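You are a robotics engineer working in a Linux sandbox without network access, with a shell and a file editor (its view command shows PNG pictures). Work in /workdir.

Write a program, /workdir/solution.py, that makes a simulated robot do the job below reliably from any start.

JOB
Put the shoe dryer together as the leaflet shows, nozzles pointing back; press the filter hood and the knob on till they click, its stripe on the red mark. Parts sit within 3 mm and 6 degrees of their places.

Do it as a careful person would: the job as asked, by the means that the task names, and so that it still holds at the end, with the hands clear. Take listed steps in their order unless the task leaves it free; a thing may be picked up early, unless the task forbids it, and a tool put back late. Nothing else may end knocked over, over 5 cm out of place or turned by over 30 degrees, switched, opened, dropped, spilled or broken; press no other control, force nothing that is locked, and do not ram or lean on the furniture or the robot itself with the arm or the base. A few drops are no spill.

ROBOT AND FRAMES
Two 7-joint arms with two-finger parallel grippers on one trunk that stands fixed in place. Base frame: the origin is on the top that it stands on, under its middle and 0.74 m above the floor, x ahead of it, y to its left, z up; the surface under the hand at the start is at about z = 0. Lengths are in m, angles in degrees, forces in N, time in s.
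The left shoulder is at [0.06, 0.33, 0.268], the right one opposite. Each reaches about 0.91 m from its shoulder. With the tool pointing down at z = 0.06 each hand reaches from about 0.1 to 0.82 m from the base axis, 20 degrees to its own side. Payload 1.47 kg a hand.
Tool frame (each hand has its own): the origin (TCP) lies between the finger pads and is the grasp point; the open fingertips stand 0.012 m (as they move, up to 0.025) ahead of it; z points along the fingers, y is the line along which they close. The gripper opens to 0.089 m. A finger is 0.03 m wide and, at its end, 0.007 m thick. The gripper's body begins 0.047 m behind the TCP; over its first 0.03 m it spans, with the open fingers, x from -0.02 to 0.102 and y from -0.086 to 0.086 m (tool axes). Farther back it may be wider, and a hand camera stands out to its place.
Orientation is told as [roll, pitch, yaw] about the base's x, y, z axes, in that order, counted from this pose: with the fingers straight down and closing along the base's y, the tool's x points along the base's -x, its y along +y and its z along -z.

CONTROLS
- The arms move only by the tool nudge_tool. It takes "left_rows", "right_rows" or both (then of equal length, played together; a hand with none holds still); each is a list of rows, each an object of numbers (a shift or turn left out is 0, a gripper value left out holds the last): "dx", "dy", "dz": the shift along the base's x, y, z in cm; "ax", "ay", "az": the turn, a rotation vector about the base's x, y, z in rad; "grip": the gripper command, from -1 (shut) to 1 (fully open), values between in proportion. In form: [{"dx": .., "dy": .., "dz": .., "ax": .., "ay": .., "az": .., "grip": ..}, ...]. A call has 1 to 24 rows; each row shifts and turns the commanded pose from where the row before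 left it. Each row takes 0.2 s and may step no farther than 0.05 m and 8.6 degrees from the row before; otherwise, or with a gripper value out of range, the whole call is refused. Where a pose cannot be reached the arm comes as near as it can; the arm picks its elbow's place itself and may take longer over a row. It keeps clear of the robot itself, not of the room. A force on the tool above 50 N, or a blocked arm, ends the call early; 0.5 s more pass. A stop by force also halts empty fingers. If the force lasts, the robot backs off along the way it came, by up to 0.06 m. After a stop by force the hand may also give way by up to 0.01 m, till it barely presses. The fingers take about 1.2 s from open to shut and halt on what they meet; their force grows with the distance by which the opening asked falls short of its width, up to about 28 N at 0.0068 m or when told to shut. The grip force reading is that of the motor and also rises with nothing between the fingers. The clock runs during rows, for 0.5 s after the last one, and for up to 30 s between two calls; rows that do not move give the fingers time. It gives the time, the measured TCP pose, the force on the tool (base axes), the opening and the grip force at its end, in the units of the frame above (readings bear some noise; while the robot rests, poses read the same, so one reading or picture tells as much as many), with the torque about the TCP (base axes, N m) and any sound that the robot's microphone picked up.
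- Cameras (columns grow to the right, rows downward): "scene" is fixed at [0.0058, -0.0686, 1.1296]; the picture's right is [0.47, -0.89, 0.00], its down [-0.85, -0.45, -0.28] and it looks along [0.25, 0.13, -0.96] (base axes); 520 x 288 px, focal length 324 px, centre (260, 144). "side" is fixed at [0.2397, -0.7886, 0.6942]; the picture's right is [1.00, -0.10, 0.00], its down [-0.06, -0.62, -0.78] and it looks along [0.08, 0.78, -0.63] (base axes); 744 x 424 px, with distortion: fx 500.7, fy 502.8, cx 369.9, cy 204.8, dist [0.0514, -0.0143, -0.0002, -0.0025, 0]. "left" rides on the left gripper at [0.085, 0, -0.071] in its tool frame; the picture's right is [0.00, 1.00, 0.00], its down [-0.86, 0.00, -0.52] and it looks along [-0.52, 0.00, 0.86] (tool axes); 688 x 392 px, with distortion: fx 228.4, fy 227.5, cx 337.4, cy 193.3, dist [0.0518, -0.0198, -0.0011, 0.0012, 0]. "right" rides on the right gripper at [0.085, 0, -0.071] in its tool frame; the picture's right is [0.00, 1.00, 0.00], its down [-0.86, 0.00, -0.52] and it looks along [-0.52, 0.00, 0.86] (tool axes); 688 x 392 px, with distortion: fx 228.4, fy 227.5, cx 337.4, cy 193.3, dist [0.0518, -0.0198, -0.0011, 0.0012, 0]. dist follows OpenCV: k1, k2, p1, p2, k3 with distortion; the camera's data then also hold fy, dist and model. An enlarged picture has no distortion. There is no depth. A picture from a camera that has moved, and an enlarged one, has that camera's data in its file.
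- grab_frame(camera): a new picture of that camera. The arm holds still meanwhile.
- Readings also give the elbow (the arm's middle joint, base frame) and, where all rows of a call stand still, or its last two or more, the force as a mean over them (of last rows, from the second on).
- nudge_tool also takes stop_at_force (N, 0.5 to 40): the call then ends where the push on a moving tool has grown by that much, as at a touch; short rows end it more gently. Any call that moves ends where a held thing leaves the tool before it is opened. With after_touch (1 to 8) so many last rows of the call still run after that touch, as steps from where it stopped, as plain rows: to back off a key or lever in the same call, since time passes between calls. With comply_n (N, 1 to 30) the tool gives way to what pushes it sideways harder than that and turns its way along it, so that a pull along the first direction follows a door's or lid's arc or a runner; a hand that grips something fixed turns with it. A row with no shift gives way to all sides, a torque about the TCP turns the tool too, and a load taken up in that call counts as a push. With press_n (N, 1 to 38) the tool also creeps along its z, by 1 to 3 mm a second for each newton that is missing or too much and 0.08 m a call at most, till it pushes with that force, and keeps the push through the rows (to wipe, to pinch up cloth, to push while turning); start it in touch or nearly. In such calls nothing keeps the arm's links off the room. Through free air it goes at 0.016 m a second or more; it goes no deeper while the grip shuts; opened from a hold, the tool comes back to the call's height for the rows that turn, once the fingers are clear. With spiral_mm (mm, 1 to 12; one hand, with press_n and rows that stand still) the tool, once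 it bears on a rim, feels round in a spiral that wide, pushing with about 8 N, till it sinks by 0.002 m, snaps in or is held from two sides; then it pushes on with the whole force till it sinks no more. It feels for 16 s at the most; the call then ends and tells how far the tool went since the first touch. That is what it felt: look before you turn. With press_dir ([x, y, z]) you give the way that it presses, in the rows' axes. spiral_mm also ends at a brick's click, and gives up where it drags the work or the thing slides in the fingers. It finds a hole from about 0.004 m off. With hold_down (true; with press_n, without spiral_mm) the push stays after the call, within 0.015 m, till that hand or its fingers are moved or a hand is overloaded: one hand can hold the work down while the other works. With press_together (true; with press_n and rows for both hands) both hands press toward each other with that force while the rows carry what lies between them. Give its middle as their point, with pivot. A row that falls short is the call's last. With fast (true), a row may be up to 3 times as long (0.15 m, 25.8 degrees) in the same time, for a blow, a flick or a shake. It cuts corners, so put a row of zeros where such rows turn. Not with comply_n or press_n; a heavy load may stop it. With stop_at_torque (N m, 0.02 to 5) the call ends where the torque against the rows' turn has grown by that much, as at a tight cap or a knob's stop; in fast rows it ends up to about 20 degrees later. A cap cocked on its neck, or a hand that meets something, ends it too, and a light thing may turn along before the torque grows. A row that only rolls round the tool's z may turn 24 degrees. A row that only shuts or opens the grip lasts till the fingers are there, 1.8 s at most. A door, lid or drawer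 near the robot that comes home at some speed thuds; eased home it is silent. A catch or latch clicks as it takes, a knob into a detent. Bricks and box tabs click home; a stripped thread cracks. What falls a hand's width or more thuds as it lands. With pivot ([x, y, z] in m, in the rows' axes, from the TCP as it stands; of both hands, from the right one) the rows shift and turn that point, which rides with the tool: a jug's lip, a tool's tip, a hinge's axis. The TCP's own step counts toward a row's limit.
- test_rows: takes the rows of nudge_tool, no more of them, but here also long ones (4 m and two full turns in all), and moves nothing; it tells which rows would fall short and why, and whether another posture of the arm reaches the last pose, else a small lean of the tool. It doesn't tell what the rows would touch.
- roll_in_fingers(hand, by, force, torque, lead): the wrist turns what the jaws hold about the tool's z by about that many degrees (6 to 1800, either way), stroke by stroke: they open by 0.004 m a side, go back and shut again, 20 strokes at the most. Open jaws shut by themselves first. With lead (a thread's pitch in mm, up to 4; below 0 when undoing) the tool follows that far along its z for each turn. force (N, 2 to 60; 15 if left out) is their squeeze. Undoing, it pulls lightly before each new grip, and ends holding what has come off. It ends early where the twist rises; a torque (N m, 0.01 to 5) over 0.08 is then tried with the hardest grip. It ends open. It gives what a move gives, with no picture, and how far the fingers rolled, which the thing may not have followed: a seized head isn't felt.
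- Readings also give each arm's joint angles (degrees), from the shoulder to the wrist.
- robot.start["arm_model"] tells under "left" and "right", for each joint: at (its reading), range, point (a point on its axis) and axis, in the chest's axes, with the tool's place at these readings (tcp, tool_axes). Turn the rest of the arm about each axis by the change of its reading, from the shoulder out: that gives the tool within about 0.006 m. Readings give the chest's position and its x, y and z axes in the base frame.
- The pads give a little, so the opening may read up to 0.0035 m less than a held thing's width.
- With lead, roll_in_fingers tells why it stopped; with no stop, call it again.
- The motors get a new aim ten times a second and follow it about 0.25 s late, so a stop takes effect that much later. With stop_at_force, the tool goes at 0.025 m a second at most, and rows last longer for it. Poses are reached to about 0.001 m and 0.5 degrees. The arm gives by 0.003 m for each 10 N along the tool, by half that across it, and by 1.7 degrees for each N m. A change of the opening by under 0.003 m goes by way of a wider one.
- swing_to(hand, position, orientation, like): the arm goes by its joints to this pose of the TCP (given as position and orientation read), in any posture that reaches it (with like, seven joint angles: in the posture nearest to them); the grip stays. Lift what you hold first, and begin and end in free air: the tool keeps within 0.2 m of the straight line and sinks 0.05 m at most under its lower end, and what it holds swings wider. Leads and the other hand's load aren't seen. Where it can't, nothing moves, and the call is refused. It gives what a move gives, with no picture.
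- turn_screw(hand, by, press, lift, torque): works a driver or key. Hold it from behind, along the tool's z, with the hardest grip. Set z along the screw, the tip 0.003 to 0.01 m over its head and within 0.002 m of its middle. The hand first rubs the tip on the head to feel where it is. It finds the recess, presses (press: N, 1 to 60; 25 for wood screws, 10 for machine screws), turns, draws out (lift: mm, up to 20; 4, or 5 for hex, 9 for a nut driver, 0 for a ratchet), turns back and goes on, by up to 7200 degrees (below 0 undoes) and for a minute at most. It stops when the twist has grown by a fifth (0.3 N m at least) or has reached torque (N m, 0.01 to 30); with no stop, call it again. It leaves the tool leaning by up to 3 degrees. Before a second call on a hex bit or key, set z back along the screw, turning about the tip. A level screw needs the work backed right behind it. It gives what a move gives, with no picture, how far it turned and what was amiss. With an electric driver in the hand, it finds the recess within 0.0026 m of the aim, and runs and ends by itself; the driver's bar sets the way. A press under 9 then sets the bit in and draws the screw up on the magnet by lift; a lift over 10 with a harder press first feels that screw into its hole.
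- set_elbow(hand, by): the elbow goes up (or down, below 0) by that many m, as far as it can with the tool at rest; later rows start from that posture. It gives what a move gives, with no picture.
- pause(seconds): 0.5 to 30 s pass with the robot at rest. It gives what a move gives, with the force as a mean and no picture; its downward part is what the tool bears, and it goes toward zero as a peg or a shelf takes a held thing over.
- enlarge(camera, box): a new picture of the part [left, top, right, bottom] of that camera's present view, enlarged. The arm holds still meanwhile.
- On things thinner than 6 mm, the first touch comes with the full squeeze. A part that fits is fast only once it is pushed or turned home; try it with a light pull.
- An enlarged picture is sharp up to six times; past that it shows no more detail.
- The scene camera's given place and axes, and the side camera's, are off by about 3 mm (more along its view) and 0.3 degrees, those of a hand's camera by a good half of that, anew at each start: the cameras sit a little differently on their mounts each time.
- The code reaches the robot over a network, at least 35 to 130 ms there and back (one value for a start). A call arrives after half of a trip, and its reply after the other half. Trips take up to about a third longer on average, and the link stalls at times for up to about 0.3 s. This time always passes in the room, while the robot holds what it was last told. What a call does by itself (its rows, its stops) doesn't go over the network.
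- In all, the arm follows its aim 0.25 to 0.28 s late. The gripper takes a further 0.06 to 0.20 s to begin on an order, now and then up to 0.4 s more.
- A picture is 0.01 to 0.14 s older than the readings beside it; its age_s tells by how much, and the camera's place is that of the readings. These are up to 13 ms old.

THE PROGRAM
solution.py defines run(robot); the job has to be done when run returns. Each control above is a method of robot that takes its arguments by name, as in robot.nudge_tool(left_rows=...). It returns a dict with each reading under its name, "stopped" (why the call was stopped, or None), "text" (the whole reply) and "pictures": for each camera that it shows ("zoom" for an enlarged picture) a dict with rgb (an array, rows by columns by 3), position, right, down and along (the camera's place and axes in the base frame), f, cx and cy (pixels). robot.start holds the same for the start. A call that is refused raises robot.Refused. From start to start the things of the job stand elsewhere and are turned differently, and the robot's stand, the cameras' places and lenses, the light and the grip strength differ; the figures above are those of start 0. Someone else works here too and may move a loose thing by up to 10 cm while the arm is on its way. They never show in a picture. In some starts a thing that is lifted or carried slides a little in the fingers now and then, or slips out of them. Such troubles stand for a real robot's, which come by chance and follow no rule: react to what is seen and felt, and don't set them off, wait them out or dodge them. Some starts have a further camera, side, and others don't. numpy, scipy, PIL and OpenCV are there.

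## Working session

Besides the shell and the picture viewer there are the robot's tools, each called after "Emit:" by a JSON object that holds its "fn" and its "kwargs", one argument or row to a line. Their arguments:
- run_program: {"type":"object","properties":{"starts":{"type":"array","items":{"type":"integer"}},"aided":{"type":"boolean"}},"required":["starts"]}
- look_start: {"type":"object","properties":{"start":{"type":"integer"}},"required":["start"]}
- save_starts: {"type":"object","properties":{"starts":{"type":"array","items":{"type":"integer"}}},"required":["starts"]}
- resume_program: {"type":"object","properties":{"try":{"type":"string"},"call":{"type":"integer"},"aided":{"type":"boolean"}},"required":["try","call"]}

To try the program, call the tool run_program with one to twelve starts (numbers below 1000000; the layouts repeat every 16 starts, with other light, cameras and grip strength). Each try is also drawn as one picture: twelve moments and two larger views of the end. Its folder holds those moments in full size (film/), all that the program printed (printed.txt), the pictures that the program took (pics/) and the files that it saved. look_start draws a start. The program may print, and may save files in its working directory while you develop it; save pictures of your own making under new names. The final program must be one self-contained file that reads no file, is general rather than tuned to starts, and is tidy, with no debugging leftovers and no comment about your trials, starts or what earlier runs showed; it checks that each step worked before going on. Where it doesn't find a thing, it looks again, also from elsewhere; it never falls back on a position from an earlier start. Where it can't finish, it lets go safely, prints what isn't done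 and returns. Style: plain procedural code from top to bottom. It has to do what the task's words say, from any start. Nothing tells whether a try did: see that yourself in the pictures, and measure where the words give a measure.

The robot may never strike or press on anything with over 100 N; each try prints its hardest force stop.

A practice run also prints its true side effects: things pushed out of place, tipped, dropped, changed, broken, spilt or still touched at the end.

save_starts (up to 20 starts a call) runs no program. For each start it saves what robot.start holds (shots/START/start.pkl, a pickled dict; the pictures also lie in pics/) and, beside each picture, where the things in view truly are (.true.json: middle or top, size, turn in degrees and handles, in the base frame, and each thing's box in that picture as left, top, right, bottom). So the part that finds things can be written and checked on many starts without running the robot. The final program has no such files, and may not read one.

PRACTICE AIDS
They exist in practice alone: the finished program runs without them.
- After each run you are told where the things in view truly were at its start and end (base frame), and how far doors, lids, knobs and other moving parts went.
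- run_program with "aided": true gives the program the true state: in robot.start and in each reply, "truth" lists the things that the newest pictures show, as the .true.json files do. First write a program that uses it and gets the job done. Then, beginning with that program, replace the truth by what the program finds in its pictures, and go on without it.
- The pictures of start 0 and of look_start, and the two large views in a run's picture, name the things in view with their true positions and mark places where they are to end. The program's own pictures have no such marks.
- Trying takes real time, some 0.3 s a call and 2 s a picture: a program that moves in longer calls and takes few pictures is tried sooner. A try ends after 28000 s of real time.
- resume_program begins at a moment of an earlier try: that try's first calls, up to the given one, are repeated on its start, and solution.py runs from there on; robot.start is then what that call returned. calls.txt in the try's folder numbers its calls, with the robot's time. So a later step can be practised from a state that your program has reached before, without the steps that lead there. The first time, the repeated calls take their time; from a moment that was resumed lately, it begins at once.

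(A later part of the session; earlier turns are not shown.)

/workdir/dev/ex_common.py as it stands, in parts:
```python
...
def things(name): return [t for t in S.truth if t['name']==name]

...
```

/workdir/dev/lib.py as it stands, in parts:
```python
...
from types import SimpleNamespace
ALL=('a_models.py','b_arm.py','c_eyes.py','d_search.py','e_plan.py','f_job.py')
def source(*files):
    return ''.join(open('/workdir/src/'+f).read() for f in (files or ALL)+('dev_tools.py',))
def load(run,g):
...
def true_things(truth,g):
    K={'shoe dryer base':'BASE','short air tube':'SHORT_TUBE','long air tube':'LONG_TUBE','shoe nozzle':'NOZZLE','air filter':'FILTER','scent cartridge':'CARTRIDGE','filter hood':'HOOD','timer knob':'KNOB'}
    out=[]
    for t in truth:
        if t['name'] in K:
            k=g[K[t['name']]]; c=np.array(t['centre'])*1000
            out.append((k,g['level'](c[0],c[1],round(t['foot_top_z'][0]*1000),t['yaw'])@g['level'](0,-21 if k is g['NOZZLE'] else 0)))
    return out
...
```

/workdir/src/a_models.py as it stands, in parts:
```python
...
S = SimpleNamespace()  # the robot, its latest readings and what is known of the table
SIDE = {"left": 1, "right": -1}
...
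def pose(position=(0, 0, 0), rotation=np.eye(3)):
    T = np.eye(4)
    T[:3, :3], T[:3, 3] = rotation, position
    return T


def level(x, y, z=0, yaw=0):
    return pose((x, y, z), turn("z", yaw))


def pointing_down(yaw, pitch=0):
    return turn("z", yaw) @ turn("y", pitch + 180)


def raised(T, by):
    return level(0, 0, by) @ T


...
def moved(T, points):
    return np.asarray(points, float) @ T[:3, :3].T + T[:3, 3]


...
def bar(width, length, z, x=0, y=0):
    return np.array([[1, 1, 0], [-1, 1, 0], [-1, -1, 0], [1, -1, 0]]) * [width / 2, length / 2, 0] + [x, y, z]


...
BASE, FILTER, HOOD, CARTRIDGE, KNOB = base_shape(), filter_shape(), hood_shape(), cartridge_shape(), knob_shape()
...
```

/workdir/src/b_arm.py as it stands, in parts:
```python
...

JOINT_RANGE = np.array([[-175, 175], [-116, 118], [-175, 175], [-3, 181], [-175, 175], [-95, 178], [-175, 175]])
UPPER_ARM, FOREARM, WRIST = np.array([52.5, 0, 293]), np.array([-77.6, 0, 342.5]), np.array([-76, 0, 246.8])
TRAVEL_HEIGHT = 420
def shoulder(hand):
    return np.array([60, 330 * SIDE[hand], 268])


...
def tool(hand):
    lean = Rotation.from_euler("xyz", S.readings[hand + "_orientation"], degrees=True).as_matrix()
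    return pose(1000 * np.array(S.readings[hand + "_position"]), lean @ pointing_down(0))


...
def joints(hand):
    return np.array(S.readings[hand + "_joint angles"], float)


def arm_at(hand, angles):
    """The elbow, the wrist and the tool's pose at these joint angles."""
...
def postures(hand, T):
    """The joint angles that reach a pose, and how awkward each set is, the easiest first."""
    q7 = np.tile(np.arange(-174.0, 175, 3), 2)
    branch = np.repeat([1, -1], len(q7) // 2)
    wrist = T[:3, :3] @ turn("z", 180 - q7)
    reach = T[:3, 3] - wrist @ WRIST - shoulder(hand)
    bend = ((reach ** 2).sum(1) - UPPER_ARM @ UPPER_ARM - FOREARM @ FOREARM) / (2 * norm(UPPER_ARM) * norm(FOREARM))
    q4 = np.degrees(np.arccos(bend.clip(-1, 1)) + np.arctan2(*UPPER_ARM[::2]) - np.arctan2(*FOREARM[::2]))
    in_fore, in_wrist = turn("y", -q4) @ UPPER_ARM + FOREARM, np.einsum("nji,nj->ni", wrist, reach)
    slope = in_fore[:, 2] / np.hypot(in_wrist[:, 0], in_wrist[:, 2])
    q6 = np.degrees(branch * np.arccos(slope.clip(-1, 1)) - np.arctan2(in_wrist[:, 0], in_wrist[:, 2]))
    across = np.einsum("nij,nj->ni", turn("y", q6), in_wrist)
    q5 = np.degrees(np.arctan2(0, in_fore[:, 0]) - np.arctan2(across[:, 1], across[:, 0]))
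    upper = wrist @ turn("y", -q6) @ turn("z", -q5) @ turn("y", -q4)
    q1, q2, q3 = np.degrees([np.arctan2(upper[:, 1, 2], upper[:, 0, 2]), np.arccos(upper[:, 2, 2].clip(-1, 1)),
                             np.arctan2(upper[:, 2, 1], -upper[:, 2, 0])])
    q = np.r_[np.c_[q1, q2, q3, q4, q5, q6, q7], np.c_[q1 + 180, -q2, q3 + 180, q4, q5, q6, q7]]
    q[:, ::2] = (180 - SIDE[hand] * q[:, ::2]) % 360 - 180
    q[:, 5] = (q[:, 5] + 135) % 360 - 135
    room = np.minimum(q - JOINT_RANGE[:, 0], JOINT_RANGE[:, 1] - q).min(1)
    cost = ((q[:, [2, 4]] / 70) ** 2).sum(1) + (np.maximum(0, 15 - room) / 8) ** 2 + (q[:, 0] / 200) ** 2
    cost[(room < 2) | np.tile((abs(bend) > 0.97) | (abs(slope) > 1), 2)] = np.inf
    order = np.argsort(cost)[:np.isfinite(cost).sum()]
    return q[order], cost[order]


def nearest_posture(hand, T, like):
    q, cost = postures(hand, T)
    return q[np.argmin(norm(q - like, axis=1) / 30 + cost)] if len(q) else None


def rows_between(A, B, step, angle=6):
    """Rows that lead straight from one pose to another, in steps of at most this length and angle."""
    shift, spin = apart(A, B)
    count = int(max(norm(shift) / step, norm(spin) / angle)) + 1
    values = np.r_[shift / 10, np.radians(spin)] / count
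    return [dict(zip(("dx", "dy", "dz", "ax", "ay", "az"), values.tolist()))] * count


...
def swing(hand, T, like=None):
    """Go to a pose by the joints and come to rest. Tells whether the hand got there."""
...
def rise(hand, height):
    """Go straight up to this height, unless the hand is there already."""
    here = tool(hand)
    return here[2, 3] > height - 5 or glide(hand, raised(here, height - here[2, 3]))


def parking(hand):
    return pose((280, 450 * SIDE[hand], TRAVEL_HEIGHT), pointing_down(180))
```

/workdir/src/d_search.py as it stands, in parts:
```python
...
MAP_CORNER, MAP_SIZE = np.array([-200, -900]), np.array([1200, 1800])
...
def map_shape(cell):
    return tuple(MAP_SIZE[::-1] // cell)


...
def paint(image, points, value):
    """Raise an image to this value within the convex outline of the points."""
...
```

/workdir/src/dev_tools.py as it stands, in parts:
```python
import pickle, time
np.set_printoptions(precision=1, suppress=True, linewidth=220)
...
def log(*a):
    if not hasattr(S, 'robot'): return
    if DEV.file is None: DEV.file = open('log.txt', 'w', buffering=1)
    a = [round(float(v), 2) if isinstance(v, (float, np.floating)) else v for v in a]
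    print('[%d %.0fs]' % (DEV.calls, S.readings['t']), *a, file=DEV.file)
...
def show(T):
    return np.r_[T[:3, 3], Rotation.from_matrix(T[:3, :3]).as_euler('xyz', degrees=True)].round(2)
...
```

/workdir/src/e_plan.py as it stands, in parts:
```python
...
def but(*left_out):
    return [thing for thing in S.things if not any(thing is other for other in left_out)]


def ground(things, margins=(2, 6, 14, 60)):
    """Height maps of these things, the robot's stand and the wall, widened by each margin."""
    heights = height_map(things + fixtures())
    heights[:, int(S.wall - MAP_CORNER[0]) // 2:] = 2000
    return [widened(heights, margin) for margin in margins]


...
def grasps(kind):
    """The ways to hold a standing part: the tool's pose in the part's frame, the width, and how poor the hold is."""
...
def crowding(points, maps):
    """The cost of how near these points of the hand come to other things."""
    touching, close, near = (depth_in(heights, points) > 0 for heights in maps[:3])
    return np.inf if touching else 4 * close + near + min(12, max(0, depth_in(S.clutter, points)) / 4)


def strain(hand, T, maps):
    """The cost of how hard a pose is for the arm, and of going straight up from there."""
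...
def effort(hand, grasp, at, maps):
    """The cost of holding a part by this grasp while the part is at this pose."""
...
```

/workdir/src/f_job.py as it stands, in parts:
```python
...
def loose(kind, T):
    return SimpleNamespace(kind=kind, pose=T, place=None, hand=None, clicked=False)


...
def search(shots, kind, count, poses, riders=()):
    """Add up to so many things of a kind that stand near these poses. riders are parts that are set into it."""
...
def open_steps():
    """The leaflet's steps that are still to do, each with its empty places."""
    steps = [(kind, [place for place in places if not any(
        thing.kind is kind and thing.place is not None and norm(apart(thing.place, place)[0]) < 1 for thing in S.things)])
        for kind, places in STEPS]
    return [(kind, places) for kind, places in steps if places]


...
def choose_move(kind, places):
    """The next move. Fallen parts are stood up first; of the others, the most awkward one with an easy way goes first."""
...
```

```bash
cd /workdir; python - <<'E'
import glob,re,numpy as np
rows=[]
for f in sorted(glob.glob('runs/01[4-7]*/log.txt')):
    cur=''
    for l in open(f):
        if '====' in l: cur=l.split('====')[1].strip()[:70]
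        m=re.search(r'travel (\w+) .*\[(.*)\]',l)
        if m:
            q=np.array(m.group(2).split(),float); rows.append(q)
            if q[5]<25 or abs(q[4])>70 or abs(q[2])>80: print(f.split('/')[1],l.split(']')[0],q.astype(int).tolist(),cur)
rows=np.array(rows); print(len(rows)); print(np.percentile(rows,[0,1,5,50,95,99,100],axis=0).round())
E
grep -c "swing refused" runs/01[4-7]*/log.txt
```

```text
014_start0 [210 316s [161, 22, -99, 121, 29, 56, 153] knob right cost 2.85 lean -10 width 34 final True [ 551.2 -307.4]
014_start1 [320 498s [92, 0, -83, 153, -6, 17, 15] knob right cost 3.54 lean 10 width 34 final True [ 444.8 -286.9]
014_start2 [482 665s [-31, -3, 82, 94, -5, 80, -129] nozzle left cost 3.67 lean -10 width 40 final True [398.5 335.6]
015_start11 [87 162s [-94, -72, 47, 156, -143, -82, 45] filter left cost 9.15 lean -10 width 40 final True [208.9 352. ]
017_start12 [123 206s [12, -64, -47, 154, 138, -82, -120] filter hood left cost 9.79 lean 0 width 53 final True [ 89.2 502.8]
017_start13 [298 499s [-56, -72, 48, 154, -141, -82, -144] filter hood left cost 11.44 lean 10 width 53 final True [201.3 247.2]
017_start13 [298 499s [-38, -51, 36, 133, -161, -87, -120] filter hood left cost 11.44 lean 10 width 53 final True [201.3 247.2]
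017_start13 [459 745s [-26, -80, 41, 158, -138, -82, 0] knob right cost 47.21 lean (180, -105, 10) width 32 final False [ 160.
017_start13 [460 747s [-16, -61, 31, 136, -156, -85, 18] knob right cost 47.21 lean (180, -105, 10) width 32 final False [ 160.
1661
[[-157.  -90.  -99.   49. -161.  -87. -171.]
 [ -61.  -68.  -23.   87.  -23.   37. -156.]
 [ -35.  -60.  -12.   88.  -11.   53. -132.]
 [  -2.  -26.   -3.  119.   -2.   82.  -24.]
 [  68.    6.   44.  158.   11.  114.  141.]
 [  77.   19.   60.  164.   25.  120.  153.]
 [ 161.   48.   82.  169.  138.  158.  162.]]
runs/014_start0/log.txt:0
runs/014_start1/log.txt:1
runs/014_start2/log.txt:0
runs/014_start3/log.txt:0
runs/014_start5/log.txt:2
runs/014_start6/log.txt:0
runs/015_start10/log.txt:0
runs/015_start11/log.txt:1
runs/015_start7/log.txt:0
runs/015_start8/log.txt:0
runs/015_start9/log.txt:0
runs/016_start23/log.txt:0
runs/016_start25/log.txt:0
runs/016_start27/log.txt:0
runs/017_start12/log.txt:45
runs/017_start13/log.txt:3
```

```bash
cd /workdir; cp -r src src_017; cat dev/t_plan.py | head -40; cd dev; cat > t_branch.py <<'E'
from lib import *
exec(source('a_models.py','b_arm.py').split('import pickle')[0].replace('return q[order], cost[order]','return q[order], cost[order], np.tile(branch,2)[order]'))
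rng=np.random.default_rng(0); cnt={1:0,-1:0}; only=0; tot=0; second=0
for i in range(1500):
    T=pose((rng.uniform(0,650),rng.uniform(-200,620),rng.uniform(0,500)),pointing_down(rng.uniform(0,360),rng.uniform(-60,60)))
    q,c,b=postures('left',T)
    ok=(abs(q[:,4])<88)&(q[:,5]>7)&(abs(q[:,2])<118)
    if ok.any():
        tot+=1; cnt[b[ok][0]]+=1
print(tot,cnt)
E
python t_branch.py
```

```text
from lib import *
import json
exec(source('a_models.py','b_arm.py','c_eyes.py','d_search.py','e_plan.py'))
S.failed=[]
for k in map(int,sys.argv[1:]):
    T={}
    for f in glob.glob(f'/workdir/shots/{k}/pics/*.true.json'):
        for t in json.load(open(f))['things']: T[t['name']+str(t['centre'])]=t
    S.things=[SimpleNamespace(kind=a,pose=b,place=None,hand=None) for a,b in true_things(T.values(),globals())]
    S.base=[t for t in S.things if t.kind is BASE][0]; S.wall=648 if k==1 else 748; S.clutter=np.zeros(map_shape(2),np.float32)
    S.clutter[:, :(NEAR_EDGE - MAP_CORNER[0]) // 2]=0
    for t in T.values():
        if t['name']=='leaflet':
            for u in range(0,193,4): paint(S.clutter,(moved(level(t['centre'][0]*1e3,t['centre'][1]*1e3,0,t['yaw']),bar(420,193-u,0,0,u/2))[:,:2]-MAP_CORNER)/2,u*1.6+10)
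        if t['name']=='new brush': paint(S.clutter,(bar(110,50,0,*np.array(t['centre'][:2])*1e3)[:,:2]-MAP_CORNER)/2,125)
    inner, outer = SOCKETS[1:3], SOCKETS[::3]
    steps = [(FILTER, [level(*TRAY, DECK)]), (HOOD, [level(*TRAY, DECK)]), (CARTRIDGE, [level(*WELL, DECK)]),
                 (KNOB, [level(*DIAL, DECK)]), (LONG_TUBE, [level(*at, DECK) for at in inner]),
                 (SHORT_TUBE, [level(*at, DECK) for at in outer]),
                 (NOZZLE, [level(*at, DECK + 75) for at in outer]), (NOZZLE, [level(*at, DECK + 125) for at in inner])]
    out=[]; t0=time.time()
    for kind,places in steps:
        goals=[S.base.pose@p for p in places]
        while goals:
            c=[t for t in S.things if t.kind is kind and t.place is None]
            if not c: out.append(kind.name[:2]+'?'); break
            o=[m for t in c for m in moves(t,goals,False)[:1]]
            if not o or min(m.cost for m in o)>12: o=[m for t in c for m in moves(t,goals,True)[:1]]
            if o:
                p=min(o,key=lambda x:x.cost); t=p.thing; out.append('%s%s:%s%.0f/%d/%d'%('' if p.final else 'VIA-',kind.name[-4:],p.hand[0],p.cost,p.grasp.lean,p.grasp.width))
                t.pose=p.to
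                if not p.final: continue
            else: t=c[0]; out.append(kind.name[-4:]+':NONE'); t.pose=goals[0]
            t.place=1; goals=[g for g in goals if norm(g[:3,3]-t.pose[:3,3])>1]
    print(k,' '.join(out),round(time.time()-t0),flush=True)
1268 {1: 0, -1: 1268}
```

```bash
cd /workdir; python - <<'E'
import re
p='src/b_arm.py'; s=open(p).read()
s=s.replace('''JOINT_RANGE = np.array([[-175, 175], [-116, 118], [-175, 175], [-3, 181], [-175, 175], [-95, 178], [-175, 175]])''',
'''# Joints 5 and 6 are kept well inside their ranges, so that the wrist never has to flip over.
JOINT_RANGE = np.array([[-175, 175], [-116, 118], [-175, 175], [-3, 181], [-100, 100], [0, 178], [-175, 175]])''')
s=s.replace('''    q7 = np.tile(np.arange(-174.0, 175, 3), 2)
    branch = np.repeat([1, -1], len(q7) // 2)
''','''    q7 = np.arange(-174.0, 175, 3)
''')
s=s.replace("q6 = np.degrees(branch * np.arccos(slope.clip(-1, 1)) - np.arctan2","q6 = np.degrees(-np.arccos(slope.clip(-1, 1)) - np.arctan2")
open(p,'w').write(s)
E
cd dev; cat > t_plan.py <<'E'
from lib import *
import json
exec(source())
def log(*a): pass
def first_in_reach(options): return options[0] if options else None
def layout(k):
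    T={}
    for f in glob.glob(f'/workdir/shots/{k%16}/pics/*.true.json'):
        for t in json.load(open(f))['things']: T[t['name']+str(t['centre'])]=t
    S.things=[loose(a,b) for a,b in true_things(T.values(),globals())]
    S.things.sort(key=lambda t:t.kind is not BASE); S.base=S.things[0]; S.failed=[]
    S.wall=648 if k%16==1 else 748; S.clutter=np.zeros(map_shape(2),np.float32)
    for t in T.values():
        c=np.array(t['centre'])*1e3
        if t['name']=='leaflet':
            for u in range(0,193,4): paint(S.clutter,(moved(level(c[0],c[1],0,t['yaw']),bar(420,193-u,0,0,u/2))[:,:2]-MAP_CORNER)/2,u*1.6+10)
        if t['name']=='new brush':
            paint(S.clutter,(bar(110,70,0,*c[:2])[:,:2]-MAP_CORNER)/2,135)
            S.clutter[int(c[1]+1130-MAP_CORNER[1])//2:]=280; S.clutter[:int(c[1]-150-MAP_CORNER[1])//2,(220-MAP_CORNER[0])//2:]=280
if __name__=='__main__':
  for k in map(int,sys.argv[1:]):
    layout(k); out=[]; t0=time.time()
    for n in range(20):
        if not open_steps(): break
        kind,places=open_steps()[0]
        try: p=choose_move(kind,places)
        except Trouble as e:
            out.append(kind.name[-4:]+':NONE'); c=[t for t in S.things if t.kind is kind and t.place is None]
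            if not c: break
            c[0].place=places[0]; c[0].pose=S.base.pose@places[0]; continue
        t=p.thing; out.append('%s%s:%s%.0f/%d'%('' if p.final else 'VIA-',kind.name[-4:] if 'tube' not in kind.name else kind.name[:4],p.hand[0],p.cost,p.grasp.lean))
        t.pose=p.to
        if p.final: t.place=inv(S.base.pose)@p.to
    print(k,' '.join(out),round(time.time()-t0),flush=True)
E
export OMP_NUM_THREADS=1 OPENBLAS_NUM_THREADS=1; (python t_plan.py 0 1 2 3 4 5 6 7 > /tmp/p1.txt 2>&1 & python t_plan.py 8 9 10 11 12 13 14 15 > /tmp/p2.txt 2>&1; wait); cat /tmp/p1.txt /tmp/p2.txt
```

```text
0 lter:l7/30 hood:l5/0 idge:r4/20 knob:r3/-10 long:r0/0 long:l0/0 shor:r2/-10 shor:l0/0 zzle:r2/10 zzle:r3/10 zzle:l2/0 zzle:l3/-10 18
1 lter:l9/0 hood:l12/-20 idge:l0/0 knob:r10/20 long:l0/0 long:r0/0 shor:r0/0 shor:l10/20 zzle:l1/10 zzle:l7/20 zzle:l5/20 zzle:r5/-20 18
2 lter:l9/45 hood:r15/-20 idge:l0/0 knob:r0/0 long:l0/0 long:r0/0 shor:l5/-30 shor:r0/0 zzle:r3/-20 zzle:r1/-10 zzle:l1/10 zzle:l3/-10 17
3 lter:l0/0 hood:l10/-30 idge:r0/0 knob:r5/-30 long:r0/0 long:l0/0 shor:r3/20 shor:l1/0 zzle:l3/0 zzle:r0/0 zzle:r0/0 zzle:l4/-10 13
4 lter:l0/0 hood:r9/-10 idge:r0/0 knob:r1/-10 long:r2/-10 long:l0/0 shor:r1/0 shor:l1/0 zzle:l4/20 zzle:r1/-10 zzle:l0/0 zzle:r4/-20 15
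5 lter:l1/0 hood:l16/30 idge:r2/-10 knob:r8/20 long:r5/-30 long:r0/0 shor:r0/0 shor:l0/0 zzle:r4/20 zzle:r1/-10 zzle:l0/0 zzle:r17/-45 16
6 lter:l0/0 hood:l14/45 idge:r2/-10 knob:r3/20 long:r0/0 long:l0/0 shor:r2/-10 shor:l0/0 zzle:r0/0 zzle:l0/0 zzle:r0/0 zzle:l3/-10 15
7 lter:l2/0 hood:l13/45 idge:r0/0 knob:r3/-20 long:l0/0 long:r0/0 shor:l5/-30 shor:r0/0 zzle:l9/-20 zzle:r3/-10 zzle:r2/0 zzle:l3/-10 15
8 lter:l5/30 hood:l10/-30 idge:l0/0 knob:r0/0 long:r9/0 long:l0/0 shor:l1/0 shor:r3/20 zzle:l2/0 zzle:r1/-10 zzle:l1/-10 zzle:l4/-10 13
9 lter:l1/0 hood:l14/45 idge:r0/0 knob:r6/30 long:l0/0 long:r0/0 shor:l0/0 shor:r1/0 zzle:l8/30 zzle:l3/10 zzle:l0/0 zzle:r3/-10 19
10 lter:l1/0 hood:l5/0 idge:l1/0 knob:r0/0 long:l0/0 long:r1/0 shor:l5/-30 shor:r1/0 zzle:r3/-20 zzle:l2/10 zzle:r1/10 VIA-zzle:r35/20 zzle:r3/-10 18
11 lter:r36/-10 hood:l5/0 idge:r5/-30 knob:r7/10 long:l0/0 long:r0/0 shor:l0/0 shor:l3/10 zzle:l5/10 zzle:l2/-10 zzle:r1/0 zzle:r5/10 18
12 lter:l0/0 hood:l10/-30 idge:r3/-10 knob:r1/-10 long:l1/0 long:r1/0 shor:r3/0 shor:l0/0 zzle:l0/0 zzle:r2/-10 zzle:l1/0 VIA-zzle:r48/-10 zzle:l3/-10 17
13 lter:l3/20 hood:l5/0 idge:r0/0 knob:r10/30 long:r5/-30 long:l1/0 shor:l0/0 shor:r0/0 zzle:l4/20 zzle:r2/-10 zzle:r1/0 zzle:l3/-10 13
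14 lter:l0/0 hood:l14/45 idge:r0/0 knob:r12/45 long:r0/0 long:l0/0 shor:r2/-10 shor:l0/0 zzle:l0/0 zzle:r0/0 zzle:r0/0 zzle:l3/-10 15
15 lter:l5/-30 hood:l5/0 idge:r0/0 knob:r0/0 long:l0/0 long:r0/0 shor:r0/0 shor:l0/0 zzle:l9/20 zzle:l4/20 zzle:l4/0 zzle:r5/-10 14
```

```bash
cd /workdir/dev; cat > t_plan2.py <<'E'
from t_plan import *
import t_plan
k=int(sys.argv[1]); name=sys.argv[2]; nth=int(sys.argv[3])
layout(k); seen=0
for n in range(20):
    kind,places=open_steps()[0]
    p=choose_move(kind,places); t=p.thing
    if kind.name==name:
        seen+=1
        if seen==nth: break
    t.pose=p.to
    if p.final: t.place=inv(S.base.pose)@p.to
print('base',show(S.base.pose),'thing',show(t.pose)); print([(o.kind.name,o.pose[:2,3].round()) for o in but(t) if norm(o.pose[:2,3]-t.pose[:2,3])<200])
maps=ground(but(t)); rows=[]
for hand in SIDE:
  for g in grasps(kind):
    T=t.pose@g.pose; q,c=postures(hand,T)
    own=norm((moved(T, (0, 0, -0.6 * WRIST[2])) - shoulder(hand))[:2])
    ends=[S.base.pose@pl@level(0,0,0,y) for pl in places for y in range(0,360,max(kind.symmetry,90))]
    rows.append((min(crowding(moved(T,g.points),maps),99)+min(99,strain(hand,T,maps)),hand,g.width,g.lean,'crowd',round(crowding(moved(T,g.points),maps),1),'strain',round(strain(hand,T,maps),1),'own',int(own),q[0].round().astype(int).tolist() if len(q) else None,'goal',round(min(effort(hand,g,e,maps) for e in ends),1)))
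for r in sorted(rows,key=lambda r:r[0])[:12]: print(*r[1:])
E
export OMP_NUM_THREADS=1 OPENBLAS_NUM_THREADS=1; python t_plan2.py 11 filter 1; python t_plan2.py 12 nozzle 4; python t_plan2.py 10 nozzle 4
```

```text
base [226.  60.   0.   0.   0. 134.] thing [209. 353.   0.   0.   0. -60.]
[('nozzle', array([142., 478.])), ('nozzle', array([321., 317.]))]
right 40 10 crowd 5.0 strain 30.1 own 678 [70, 53, 9, 72, 0, 48, -45] goal 0.7
right 40 -10 crowd 5.0 strain 30.1 own 678 [70, 53, 9, 72, 0, 48, 135] goal 0.7
right 70 0 crowd 0.0 strain 35.4 own 699 [77, 61, 1, 55, -1, 63, 48] goal 0.8
right 40 0 crowd 1.0 strain 35.4 own 699 [77, 61, 1, 55, -1, 64, -42] goal 0.1
right 40 0 crowd 1.0 strain 35.4 own 699 [77, 61, 1, 55, -1, 64, 138] goal 0.1
left 70 0 crowd 0.0 strain inf own 150 None goal 1.2
left 70 -30 crowd inf strain 0.0 own 225 [-20, -11, 3, 167, 8, 54, 6] goal 3.3
left 70 -45 crowd inf strain 0.0 own 257 [-6, 5, -14, 154, 9, 66, 3] goal inf
left 40 -45 crowd inf strain 0.1 own 219 [28, -3, -2, 164, -27, 62, -12] goal 9.0
left 70 30 crowd inf strain 0.3 own 225 [26, -16, -48, 167, -7, 54, -162] goal 3.3
left 40 45 crowd inf strain 0.5 own 219 [-21, -5, 48, 164, -23, 60, 165] goal 4.4
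left 70 45 crowd inf strain 0.9 own 257 [-94, 16, 71, 154, -7, 66, -162] goal 5.4
base [343. 108.   0.   0.   0. -15.] thing [184.  309.4   0.    0.    0.  -91. ]
[('short tube', array([240., 177.])), ('nozzle', array([240., 177.]))]
right 40 -10 crowd 1.0 strain 31.7 own 657 [69, 49, 10, 74, 3, 60, 75] goal inf
right 40 0 crowd 5.0 strain 44.8 own 651 [77, 47, 3, 78, -2, 56, 81] goal inf
left 40 -10 crowd 1.0 strain 58.6 own 157 [-43, -107, 78, 179, 71, 115, -45] goal inf
left 40 0 crowd 5.0 strain inf own 129 None goal inf
left 40 -20 crowd inf strain 20.7 own 184 [0, -35, 8, 177, 7, 58, 0] goal inf
left 40 20 crowd inf strain 21.0 own 184 [14, -35, -11, 177, -5, 58, -171] goal inf
right 40 -20 crowd inf strain 21.4 own 664 [64, 53, 13, 68, 10, 66, 69] goal inf
right 40 20 crowd inf strain 21.4 own 664 [64, 53, 13, 68, 10, 66, -111] goal inf
right 40 10 crowd inf strain 31.7 own 657 [69, 49, 10, 74, 3, 60, -105] goal inf
right 40 10 crowd inf strain 32.5 own 657 [69, 50, 9, 74, 3, 59, -105] goal inf
right 40 0 crowd inf strain 44.8 own 651 [77, 47, 3, 78, -2, 56, -99] goal inf
right 40 0 crowd inf strain 45.8 own 651 [77, 47, 2, 78, -2, 55, 81] goal inf
base [335.  -6.   0.   0.   0. -79.] thing [137.  206.3   0.    0.    0.  -88. ]
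[('filter', array([277.,  72.])), ('filter hood', array([277.,  72.]))]
right 40 -20 crowd 0.0 strain 20.4 own 555 [61, 32, 15, 105, 14, 51, 63] goal inf
right 40 20 crowd 0.0 strain 20.4 own 555 [61, 32, 15, 105, 14, 51, -117] goal inf
left 40 20 crowd 0.0 strain 23.6 own 182 [11, -42, 36, 177, 40, 64, -168] goal inf
left 40 -20 crowd 0.0 strain 25.1 own 182 [2, -48, 47, 176, 47, 70, 6] goal inf
right 40 10 crowd 0.0 strain 27.3 own 548 [67, 29, 12, 108, 5, 46, -108] goal inf
right 40 -10 crowd 0.0 strain 27.3 own 548 [67, 29, 12, 108, 5, 46, 72] goal inf
right 40 10 crowd 0.0 strain 27.8 own 547 [67, 30, 12, 109, 5, 45, -108] goal inf
right 40 0 crowd 0.0 strain 34.3 own 542 [78, 27, 3, 111, -2, 42, 81] goal inf
right 40 0 crowd 0.0 strain 34.3 own 542 [78, 27, 3, 111, -2, 42, -99] goal inf
right 40 0 crowd 1.0 strain 34.8 own 542 [79, 28, 3, 111, -2, 41, 81] goal inf
right 40 0 crowd 1.0 strain 34.8 own 542 [79, 28, 3, 111, -2, 41, -99] goal inf
right 40 -10 crowd 5.0 strain 40.3 own 538 [87, 26, -2, 112, -14, 41, -87] goal 2.1
```

```bash
cd /workdir; cat > src/x_reach.py <<'E'
def run(robot):
    S.robot, S.readings = robot, robot.start
    for hand in SIDE: rise(hand, TRAVEL_HEIGHT)
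    for hand in list(SIDE) + ["left"]: swing(hand, parking(hand))
    rng = np.random.default_rng(1); out = []
    for i in range(700):
        hand = "left" if i % 4 else "right"
        r, a = rng.uniform(100, 260), np.radians(rng.uniform(-110, 100))
        T = pose((60 + r * np.cos(a), 330 + r * np.sin(a), rng.choice([15, 30, 60, 100])), pointing_down(rng.uniform(0, 360), rng.choice([0, 10, -10, 20, -20, 30, -30, 45, -45])))
        q, c = postures(hand, T)
        own = norm((moved(T, (0, 0, -0.6 * WRIST[2])) - shoulder('left'))[:2])
        if not len(q) or own > 270: continue
        qh = nearest_posture(hand, raised(T, 150), q[0])
        if qh is None: continue
        way = [tool(hand)] + [arm_at(hand, x)[2] for x in np.linspace(joints(hand), qh, 9)[1:]] + [raised(T, z) for z in np.linspace(150, 0, 6)]
        rows = [row for A, B in zip(way, way[1:]) for row in rows_between(A, B, 5000, 360)]
        try: text = robot.test_rows(**{hand + "_rows": rows})["text"]
        except robot.Refused as e: text = 'REF ' + str(e)
        out.append((hand, T, q[0], text))
    pickle.dump(out, open('reach.pkl', 'wb'))
E
./build.sh a_models.py b_arm.py c_eyes.py d_search.py e_plan.py x_reach.py
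```

```text
ok 0.34
```

Emit:
{"fn": "run_program", "kwargs": {
  "starts": [12]
}}

```text
start 12: the program ran to its end; ended at 51 s after 391 calls; force stops 0; side effects: none; picture: runs/018_start12/film.png
truly, at the start (base frame, m): shoe dryer base middle [0.343, 0.108, 0.038], turned -15.0 degrees; short air tube middle [0.463, 0.503, 0.045], turned -28.0 degrees; shoe nozzle middle [0.349, 0.329, 0.043], turned -8.0 degrees; long air tube middle [0.261, 0.397, 0.07], turned 3.0 degrees; shoe nozzle middle [0.205, 0.309, 0.043], turned -91.0 degrees; long air tube middle [0.477, -0.202, 0.07], turned 18.0 degrees; shoe nozzle middle [0.367, -0.125, 0.043], turned -16.0 degrees; short air tube middle [0.174, -0.178, 0.045], turned -108.0 degrees; shoe nozzle middle [0.316, -0.283, 0.043], turned 168.0 degrees; air filter middle [0.455, 0.309, 0.01], turned -27.0 degrees; scent cartridge middle [0.109, 0.049, 0.02], turned 5.0 degrees; filter hood middle [0.092, 0.505, 0.013], turned 67.0 degrees; timer knob middle [0.576, -0.137, 0.009], turned 2.0 degrees; leaflet middle [0.637, 0.109, 0.133], turned -92.0 degrees; new brush middle [0.41, -0.415, 0.063], turned 0.0 degrees; wheel cradle middle [0.41, -0.415, 0.013], turned -90.0 degrees
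truly, at the end (base frame, m): shoe dryer base middle [0.343, 0.108, 0.038], turned -15.0 degrees; short air tube middle [0.463, 0.503, 0.045], turned -28.0 degrees; shoe nozzle middle [0.349, 0.329, 0.043], turned -8.0 degrees; long air tube middle [0.261, 0.397, 0.07], turned 3.0 degrees; shoe nozzle middle [0.205, 0.309, 0.043], turned -91.0 degrees; long air tube middle [0.477, -0.202, 0.07], turned 18.0 degrees; shoe nozzle middle [0.367, -0.125, 0.043], turned -16.0 degrees; short air tube middle [0.174, -0.178, 0.045], turned -108.0 degrees; shoe nozzle middle [0.316, -0.283, 0.043], turned 168.0 degrees; air filter middle [0.455, 0.309, 0.01], turned -27.0 degrees; scent cartridge middle [0.109, 0.049, 0.02], turned 5.0 degrees; filter hood middle [0.092, 0.505, 0.013], turned 67.0 degrees; timer knob middle [0.576, -0.137, 0.009], turned 2.0 degrees; end cap middle [0.285, -0.56, 0.095], turned 90.0 degrees; shaft spacer middle [0.285, -0.58, 0.095], turned 90.0 degrees; worn brush middle [0.285, -0.606, 0.095], turned -90.0 degrees
```

```bash
cd /workdir/dev; cat > t_reach.py <<'E'
from lib import *
exec(source())
out=pickle.load(open('/workdir/runs/018_start12/reach.pkl','rb'))
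for o in [o for o in out if 'fall short' in o[3]][:3]+[o for o in out if 'fall short' not in o[3]][:1]: print(o[3][:700],'\n')
E
python t_reach.py
```

```text
left hand would fall short: row 13, 14 (row 13: the arm would meet the robot's body; short by 0.008 m and 0.0 degrees; another posture of the arm reaches the last pose) 

right hand would fall short: row 8, 9, 10, 11, 12, 13, 14 (row 8: the arm would meet the other arm; short by 0.036 m and 2.0 degrees; no clear posture reaches the last pose from here; it does with the tool turned by [20.0, 22.0, -4.0] degrees about the base axes) 

right hand would fall short: row 8, 9, 10, 11, 12, 13, 14 (row 8: the arm would meet the other arm; short by 0.034 m and 2.0 degrees; no clear posture reaches the last pose from here) 

every row is in reach 
```

```bash
cd /workdir/dev; cat > t_reach.py <<'E'
from lib import *
exec(source())
import collections
out=pickle.load(open('/workdir/runs/018_start12/reach.pkl','rb'))
for hand in SIDE:
    tab=collections.defaultdict(lambda:[0,0,collections.Counter()])
    for h,T,q,text in out:
        if h!=hand: continue
        own = norm((moved(T, (0, 0, -0.6 * WRIST[2])) - shoulder('left'))[:2])
        m=re.search(r'fall short: row ([\d, ]+)\(row \d+: ([^;]*)',text)
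        bad=bool(m and '14' in m.group(1).replace(' ','').split(','))
        e=tab[int(own//15*15)]; e[0]+=1; e[1]+=bad
        if bad: e[2][m.group(2)[-22:]]+=1
    print(hand)
    for k in sorted(tab): print(k,tab[k][0],tab[k][1],dict(tab[k][2]))
for h,T,q,text in out:
    if h!='left': continue
    own = norm((moved(T, (0, 0, -0.6 * WRIST[2])) - shoulder('left'))[:2])
    m=re.search(r'fall short: row ([\d, ]+)\(row \d+: ([^;]*); short by ([\d.]+)',text)
    bad=bool(m and '14' in m.group(1).replace(' ','').split(','))
    w=arm_at(h,q)[1]
    if bad or own<185: print('BAD' if bad else 'ok ',int(own),int(norm((w-shoulder(h))[:2])),int(w[2]),T[:3,3].round(),q.round().astype(int).tolist(),(m.group(1),m.group(2)[-15:],m.group(3)) if m else '')
E
python t_reach.py | cut -c1-150 | head -110
```

```text
left
105 1 1 {" meet the robot's body": 1}
135 5 4 {" meet the robot's body": 4}
150 18 15 {" meet the robot's body": 15}
165 25 5 {" meet the robot's body": 5}
180 49 9 {" meet the robot's body": 8, '(1 is at the shoulder)': 1}
195 38 4 {" meet the robot's body": 4}
210 42 1 {" meet the robot's body": 1}
225 53 2 {" meet the robot's body": 2}
240 34 5 {" meet the robot's body": 5}
255 22 2 {" meet the robot's body": 2}
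right
45 2 2 {'uld meet the other arm': 2}
60 3 3 {'uld meet the other arm': 3}
75 4 4 {'uld meet the other arm': 4}
90 6 6 {'uld meet the other arm': 6}
105 10 10 {'uld meet the other arm': 10}
120 9 9 {'uld meet the other arm': 9}
135 5 4 {'uld meet the other arm': 4}
150 9 8 {'uld meet the other arm': 8}
165 5 3 {'uld meet the other arm': 3}
180 6 5 {'uld meet the other arm': 4, " meet the robot's body": 1}
195 12 5 {'uld meet the other arm': 5}
210 4 2 {'uld meet the other arm': 1, " meet the robot's body": 1}
225 8 2 {'uld meet the other arm': 2}
240 3 1 {" meet the robot's body": 1}
255 10 0 {}
BAD 166 129 346 [ 14. 148. 100.] [5, -110, 62, 178, 79, 139, 30] ('13, 14 ', "he robot's body", '0.008')
ok  172 134 321 [ 85. 536. 100.] [9, -64, -52, 179, -75, 103, 150] 
ok  169 137 315 [  7. 175.  60.] [44, -106, 75, 179, 79, 116, 18] 
BAD 195 208 257 [131. 256.  30.] [56, -3, 13, 167, -12, 61, -6] ('12, 13, 14 ', "he robot's body", '0.006')
ok  161 131 355 [217. 303. 100.] [-61, -108, 59, 176, 65, 119, -156] 
ok  176 148 282 [227. 239.  60.] [78, -24, -7, 178, -54, 60, 153] 
ok  178 152 254 [140. 522.  30.] [-96, -13, -10, 177, 68, 47, 21] 
BAD 232 159 276 [ 32. 100.  30.] [78, -21, 27, 176, 23, 25, -111] ('14 ', "he robot's body", '0.028')
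BAD 148 151 327 [113. 421. 100.] [15, -39, -20, 176, -31, 87, 168] ('7, 8, 9, 10, 11, 12, 13, 14 ', "he robot's body", '0.017')
BAD 203 144 250 [195. 145.  15.] [30, -18, 47, 179, 71, 11, 123] ('12, 13, 14 ', "he robot's body", '0.027')
ok  182 145 357 [168. 252. 100.] [25, -46, 9, 174, 8, 72, 0] 
ok  179 170 285 [ 64. 487.  60.] [-30, -20, -14, 174, -41, 66, 162] 
ok  170 145 285 [209. 324.  30.] [58, -87, -82, 179, -78, 97, 18] 
ok  184 163 350 [181. 344. 100.] [-27, -37, 1, 171, 11, 75, -165] 
BAD 190 138 331 [251. 232. 100.] [-24, -109, 69, 177, 76, 101, 147] ('13, 14 ', "he robot's body", '0.009')
BAD 235 175 277 [62. 85. 30.] [100, -15, -3, 173, -49, 28, 126] ('13, 14 ', "he robot's body", '0.009')
BAD 192 148 270 [ 18. 168.  15.] [65, -32, 55, 178, 47, 42, 162] ('8, 9, 14 ', "he robot's body", '0.006')
ok  181 145 270 [111. 498.  15.] [-131, -59, 77, 179, 80, 68, -159] 
ok  182 139 313 [ 82. 149.  60.] [21, -61, 55, 179, 67, 78, 33] 
BAD 150 148 311 [ 30. 195.  60.] [-157, -110, -78, 177, -78, 140, 3] ('6, 7, 8, 9, 10, 11, 12, 13, 14 ', "he robot's body", '0.042')
ok  174 125 345 [224. 228. 100.] [96, -112, -63, 178, -74, 115, 99] 
BAD 189 159 287 [ 68. 190.  30.] [47, -31, 45, 176, 34, 54, 168] ('8, 9, 10, 11, 12, 13, 14 ', "he robot's body", '0.008')
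BAD 202 208 324 [179. 362. 100.] [-23, -22, -26, 165, 9, 76, -159] ('12, 13, 14 ', "he robot's body", '0.005')
BAD 173 161 353 [179. 240. 100.] [-30, -104, 64, 172, 59, 116, 141] ('10, 11, 12, 13, 14 ', "he robot's body", '0.01')
BAD 189 197 325 [105. 430. 100.] [-85, -24, -16, 167, 11, 78, 18] ('8, 9, 10, 11, 12, 13, 14 ', "he robot's body", '0.003')
BAD 213 160 267 [-21.  88.  30.] [91, -15, 8, 176, -82, 5, 102] ('12, 13, 14 ', "he robot's body", '0.01')
BAD 157 158 263 [ 65. 223.  15.] [-41, 100, 85, 176, -80, 113, 51] ('5, 6, 7, 8, 9, 10, 11, 12, 13, 14 ', "he robot's body", '0.023')
BAD 171 161 324 [162. 434. 100.] [19, -34, -15, 174, -37, 80, 159] ('13, 14 ', "he robot's body", '0.032')
BAD 156 146 351 [218. 326. 100.] [-105, -109, 63, 174, 68, 142, 6] ('13, 14 ', "he robot's body", '0.025')
ok  178 141 352 [242. 358. 100.] [-80, -105, 61, 175, 70, 115, -138] 
ok  177 163 310 [205. 375.  60.] [39, -107, -79, 174, -72, 113, 57] 
BAD 266 252 240 [-9. 90. 15.] [64, 8, 13, 158, 51, 52, -162] ('11, 12, 13, 14 ', "he robot's body", '0.021')
ok  182 176 256 [140. 197.  30.] [97, -8, 5, 173, -40, 56, -15] 
ok  171 139 308 [ 52. 507.  60.] [-11, -67, -62, 179, -74, 95, -24] 
BAD 254 216 317 [ 19. 129.  60.] [95, -17, 10, 164, 0, 53, -9] ('8, 9, 10, 11, 12, 13, 14 ', "he robot's body", '0.014')
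BAD 164 146 272 [179. 293.  15.] [79, -47, -69, 179, -62, 67, -168] ('7, 8, 9, 10, 11, 12, 13, 14 ', "he robot's body", '0.011')
ok  182 157 254 [247. 245.  30.] [49, -12, 14, 176, -64, 47, 159] 
BAD 175 139 307 [ 34. 503.  60.] [-166, -48, 45, 179, 62, 74, 27] ('14 ', "he robot's body", '0.031')
BAD 150 169 348 [101. 439. 100.] [35, -103, -66, 171, -56, 135, -156] ('7, 8, 9, 10, 11, 12, 13, 14 ', "he robot's body", '0.009')
BAD 180 145 286 [ 14. 168.  30.] [50, -63, 71, 179, 72, 73, 9] ('14 ', "he robot's body", '0.005')
ok  180 151 349 [105. 484. 100.] [-8, -51, -36, 174, -46, 84, -21] 
ok  178 147 263 [226. 241.  15.] [-36, -24, 48, 178, 74, 51, -156] 
ok  181 137 344 [105. 152. 100.] [137, -54, -32, 177, -51, 80, -36] 
BAD 156 121 346 [172. 439. 100.] [6, -109, -61, 179, -61, 110, -153] ('10, 11, 12, 13, 14 ', "he robot's body", '0.006')
ok  180 145 272 [ 57. 180.  15.] [134, -26, -37, 179, -45, 46, 168] 
BAD 163 162 326 [117. 220. 100.] [-6, -34, 19, 173, 33, 84, -165] ('8, 9, 10, 11, 12, 13, 14 ', "he robot's body", '0.029')
BAD 250 227 319 [138. 117. 100.] [84, -16, 20, 162, -34, 65, 147] ('14 ', "he robot's body", '0.03')
BAD 176 177 325 [ 21. 216. 100.] [62, -28, 2, 171, 23, 79, -162] ('8, 9, 10, 11, 12, 13, 14 ', "he robot's body", '0.026')
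BAD 136 116 356 [ 69. 456. 100.] [164, 115, 123, 179, -58, 126, -3] ('3, 4, 5, 6, 7, 8, 9, 10, 11, 12, 13, 14 ', "he robot's body", '0.014')
BAD 159 127 346 [215. 292. 100.] [-40, -112, 62, 178, 63, 113, 147] ('10, 11, 12, 13, 14 ', "he robot's body", '0.032')
BAD 242 253 327 [ 73. 179. 100.] [95, -11, 10, 157, -11, 78, -12] ('11, 12, 13, 14 ', "he robot's body", '0.025')
ok  178 145 248 [ 40. 508.  30.] [66, 110, -74, 179, 88, 101, 60] 
ok  165 140 309 [210. 254.  60.] [116, -80, -68, 179, -77, 109, 162] 
ok  168 151 255 [172. 473.  30.] [-5, -13, -4, 178, -59, 52, -18] 
ok  178 165 345 [201. 396. 100.] [31, -105, -67, 172, -59, 110, 81] 
BAD 182 189 256 [ 85. 434.  30.] [-89, -10, 51, 170, -12, 58, 165] ('8, 9, 10, 11, 12, 13, 14 ', "he robot's body", '0.024')
BAD 244 174 275 [43. 77. 30.] [75, -16, 22, 173, 41, 23, -102] ('14 ', "he robot's body", '0.028')
BAD 140 130 186 [203. 361.  15.] [143, 99, 53, 177, -82, 97, -87] ('4, 5, 6, 7, 8, 9, 10, 11, 12, 13, 14 ', "he robot's body", '0.076')
BAD 256 190 281 [ 4. 90. 30.] [97, -14, 11, 170, -13, 29, 129] ('12, 13, 14 ', "he robot's body", '0.018')
ok  177 157 315 [213. 297.  60.] [76, -101, -75, 175, -73, 112, 21] 
BAD 150 157 310 [151. 241.  60.] [-56, -107, 78, 175, 73, 137, -12] ('7, 8, 9, 10, 11, 12, 13, 14 ', "he robot's body", '0.007')
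BAD 154 130 356 [ 34. 188. 100.] [31, -107, 59, 176, 61, 119, 6] ('14 ', "he robot's body", '0.009')
BAD 143 130 353 [111. 438. 100.] [-4, -109, -60, 177, -55, 119, -144] ('10, 11, 12, 13, 14 ', "he robot's body", '0.02')
BAD 158 171 341 [119. 421. 100.] [0, -106, -69, 171, -52, 118, -111] ('10, 11, 12, 13, 14 ', "he robot's body", '0.006')
ok  184 148 272 [132. 448.  15.] [-34, -22, -22, 178, -23, 43, -3] 
BAD 192 195 324 [ 30. 211. 100.] [127, -24, 16, 168, -14, 77, -21] ('11, 12, 13, 14 ', "he robot's body", '0.015')
BAD 206 221 243 [165. 304.  15.] [5, 3, -8, 164, 11, 58, 3] ('12, 13, 14 ', "he robot's body", '0.021')
ok  165 137 355 [ 73. 168. 100.] [159, -110, -60, 175, -66, 122, -21] 
ok  171 139 348 [110. 471. 100.] [-129, -51, 27, 176, 40, 82, 24] 
BAD 162 163 265 [ 60. 193.  60.] [-102, 112, -83, 175, 67, 108, -102] ('5, 6, 7, 8, 9, 10, 11, 12, 13, 14 ', "he robot's body", '0.018')
ok  152 145 266 [157. 298.  15.] [-33, -72, 84, 179, 70, 87, -42] 
ok  174 147 316 [ 58. 167.  60.] [24, -107, 76, 177, 78, 118, 6] 
ok  184 144 287 [ 49. 477.  30.] [-120, -28, 17, 179, 27, 48, 15] 
BAD 193 146 276 [234. 247.  30.] [-19, -57, 73, 178, 72, 58, 111] ('14 ', 't the shoulder)', '0.02')
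ok  183 146 287 [207. 355.  30.] [26, -29, -29, 178, -36, 50, -12] 
ok  138 121 355 [168. 380. 100.] [-89, -109, 57, 178, 55, 120, -18] 
ok  164 132 346 [175. 212. 100.] [-9, -110, 63, 177, 64, 111, -9] 
BAD 155 156 267 [ 97. 433.  15.] [47, 108, -84, 177, 85, 125, 144] ('6, 7, 8, 9, 10, 11, 12, 13, 14 ', "he robot's body", '0.003')
BAD 185 192 256 [147. 264.  30.] [20, -9, 54, 170, -12, 58, 165] ('8, 9, 10, 11, 12, 13, 14 ', "he robot's body", '0.016')
ok  174 161 241 [ 65. 508.  15.] [-97, -7, -35, 175, 55, 47, -165] 
BAD 115 144 325 [174. 392. 100.] [105, -110, -72, 177, -60, 155, -162] ('6, 7, 8, 9, 10, 11, 12, 13, 14 ', "he robot's body", '0.024')
BAD 159 159 284 [ 24. 219.  30.] [-2, 106, 92, 176, -79, 124, -150] ('6, 7, 8, 9, 10, 11, 12, 13, 14 ', "he robot's body", '0.024')
BAD 159 162 242 [ 85. 211.  15.] [127, -6, 0, 175, -37, 53, -9] ('8, 9, 10, 11, 12, 13, 14 ', "he robot's body", '0.015')
```

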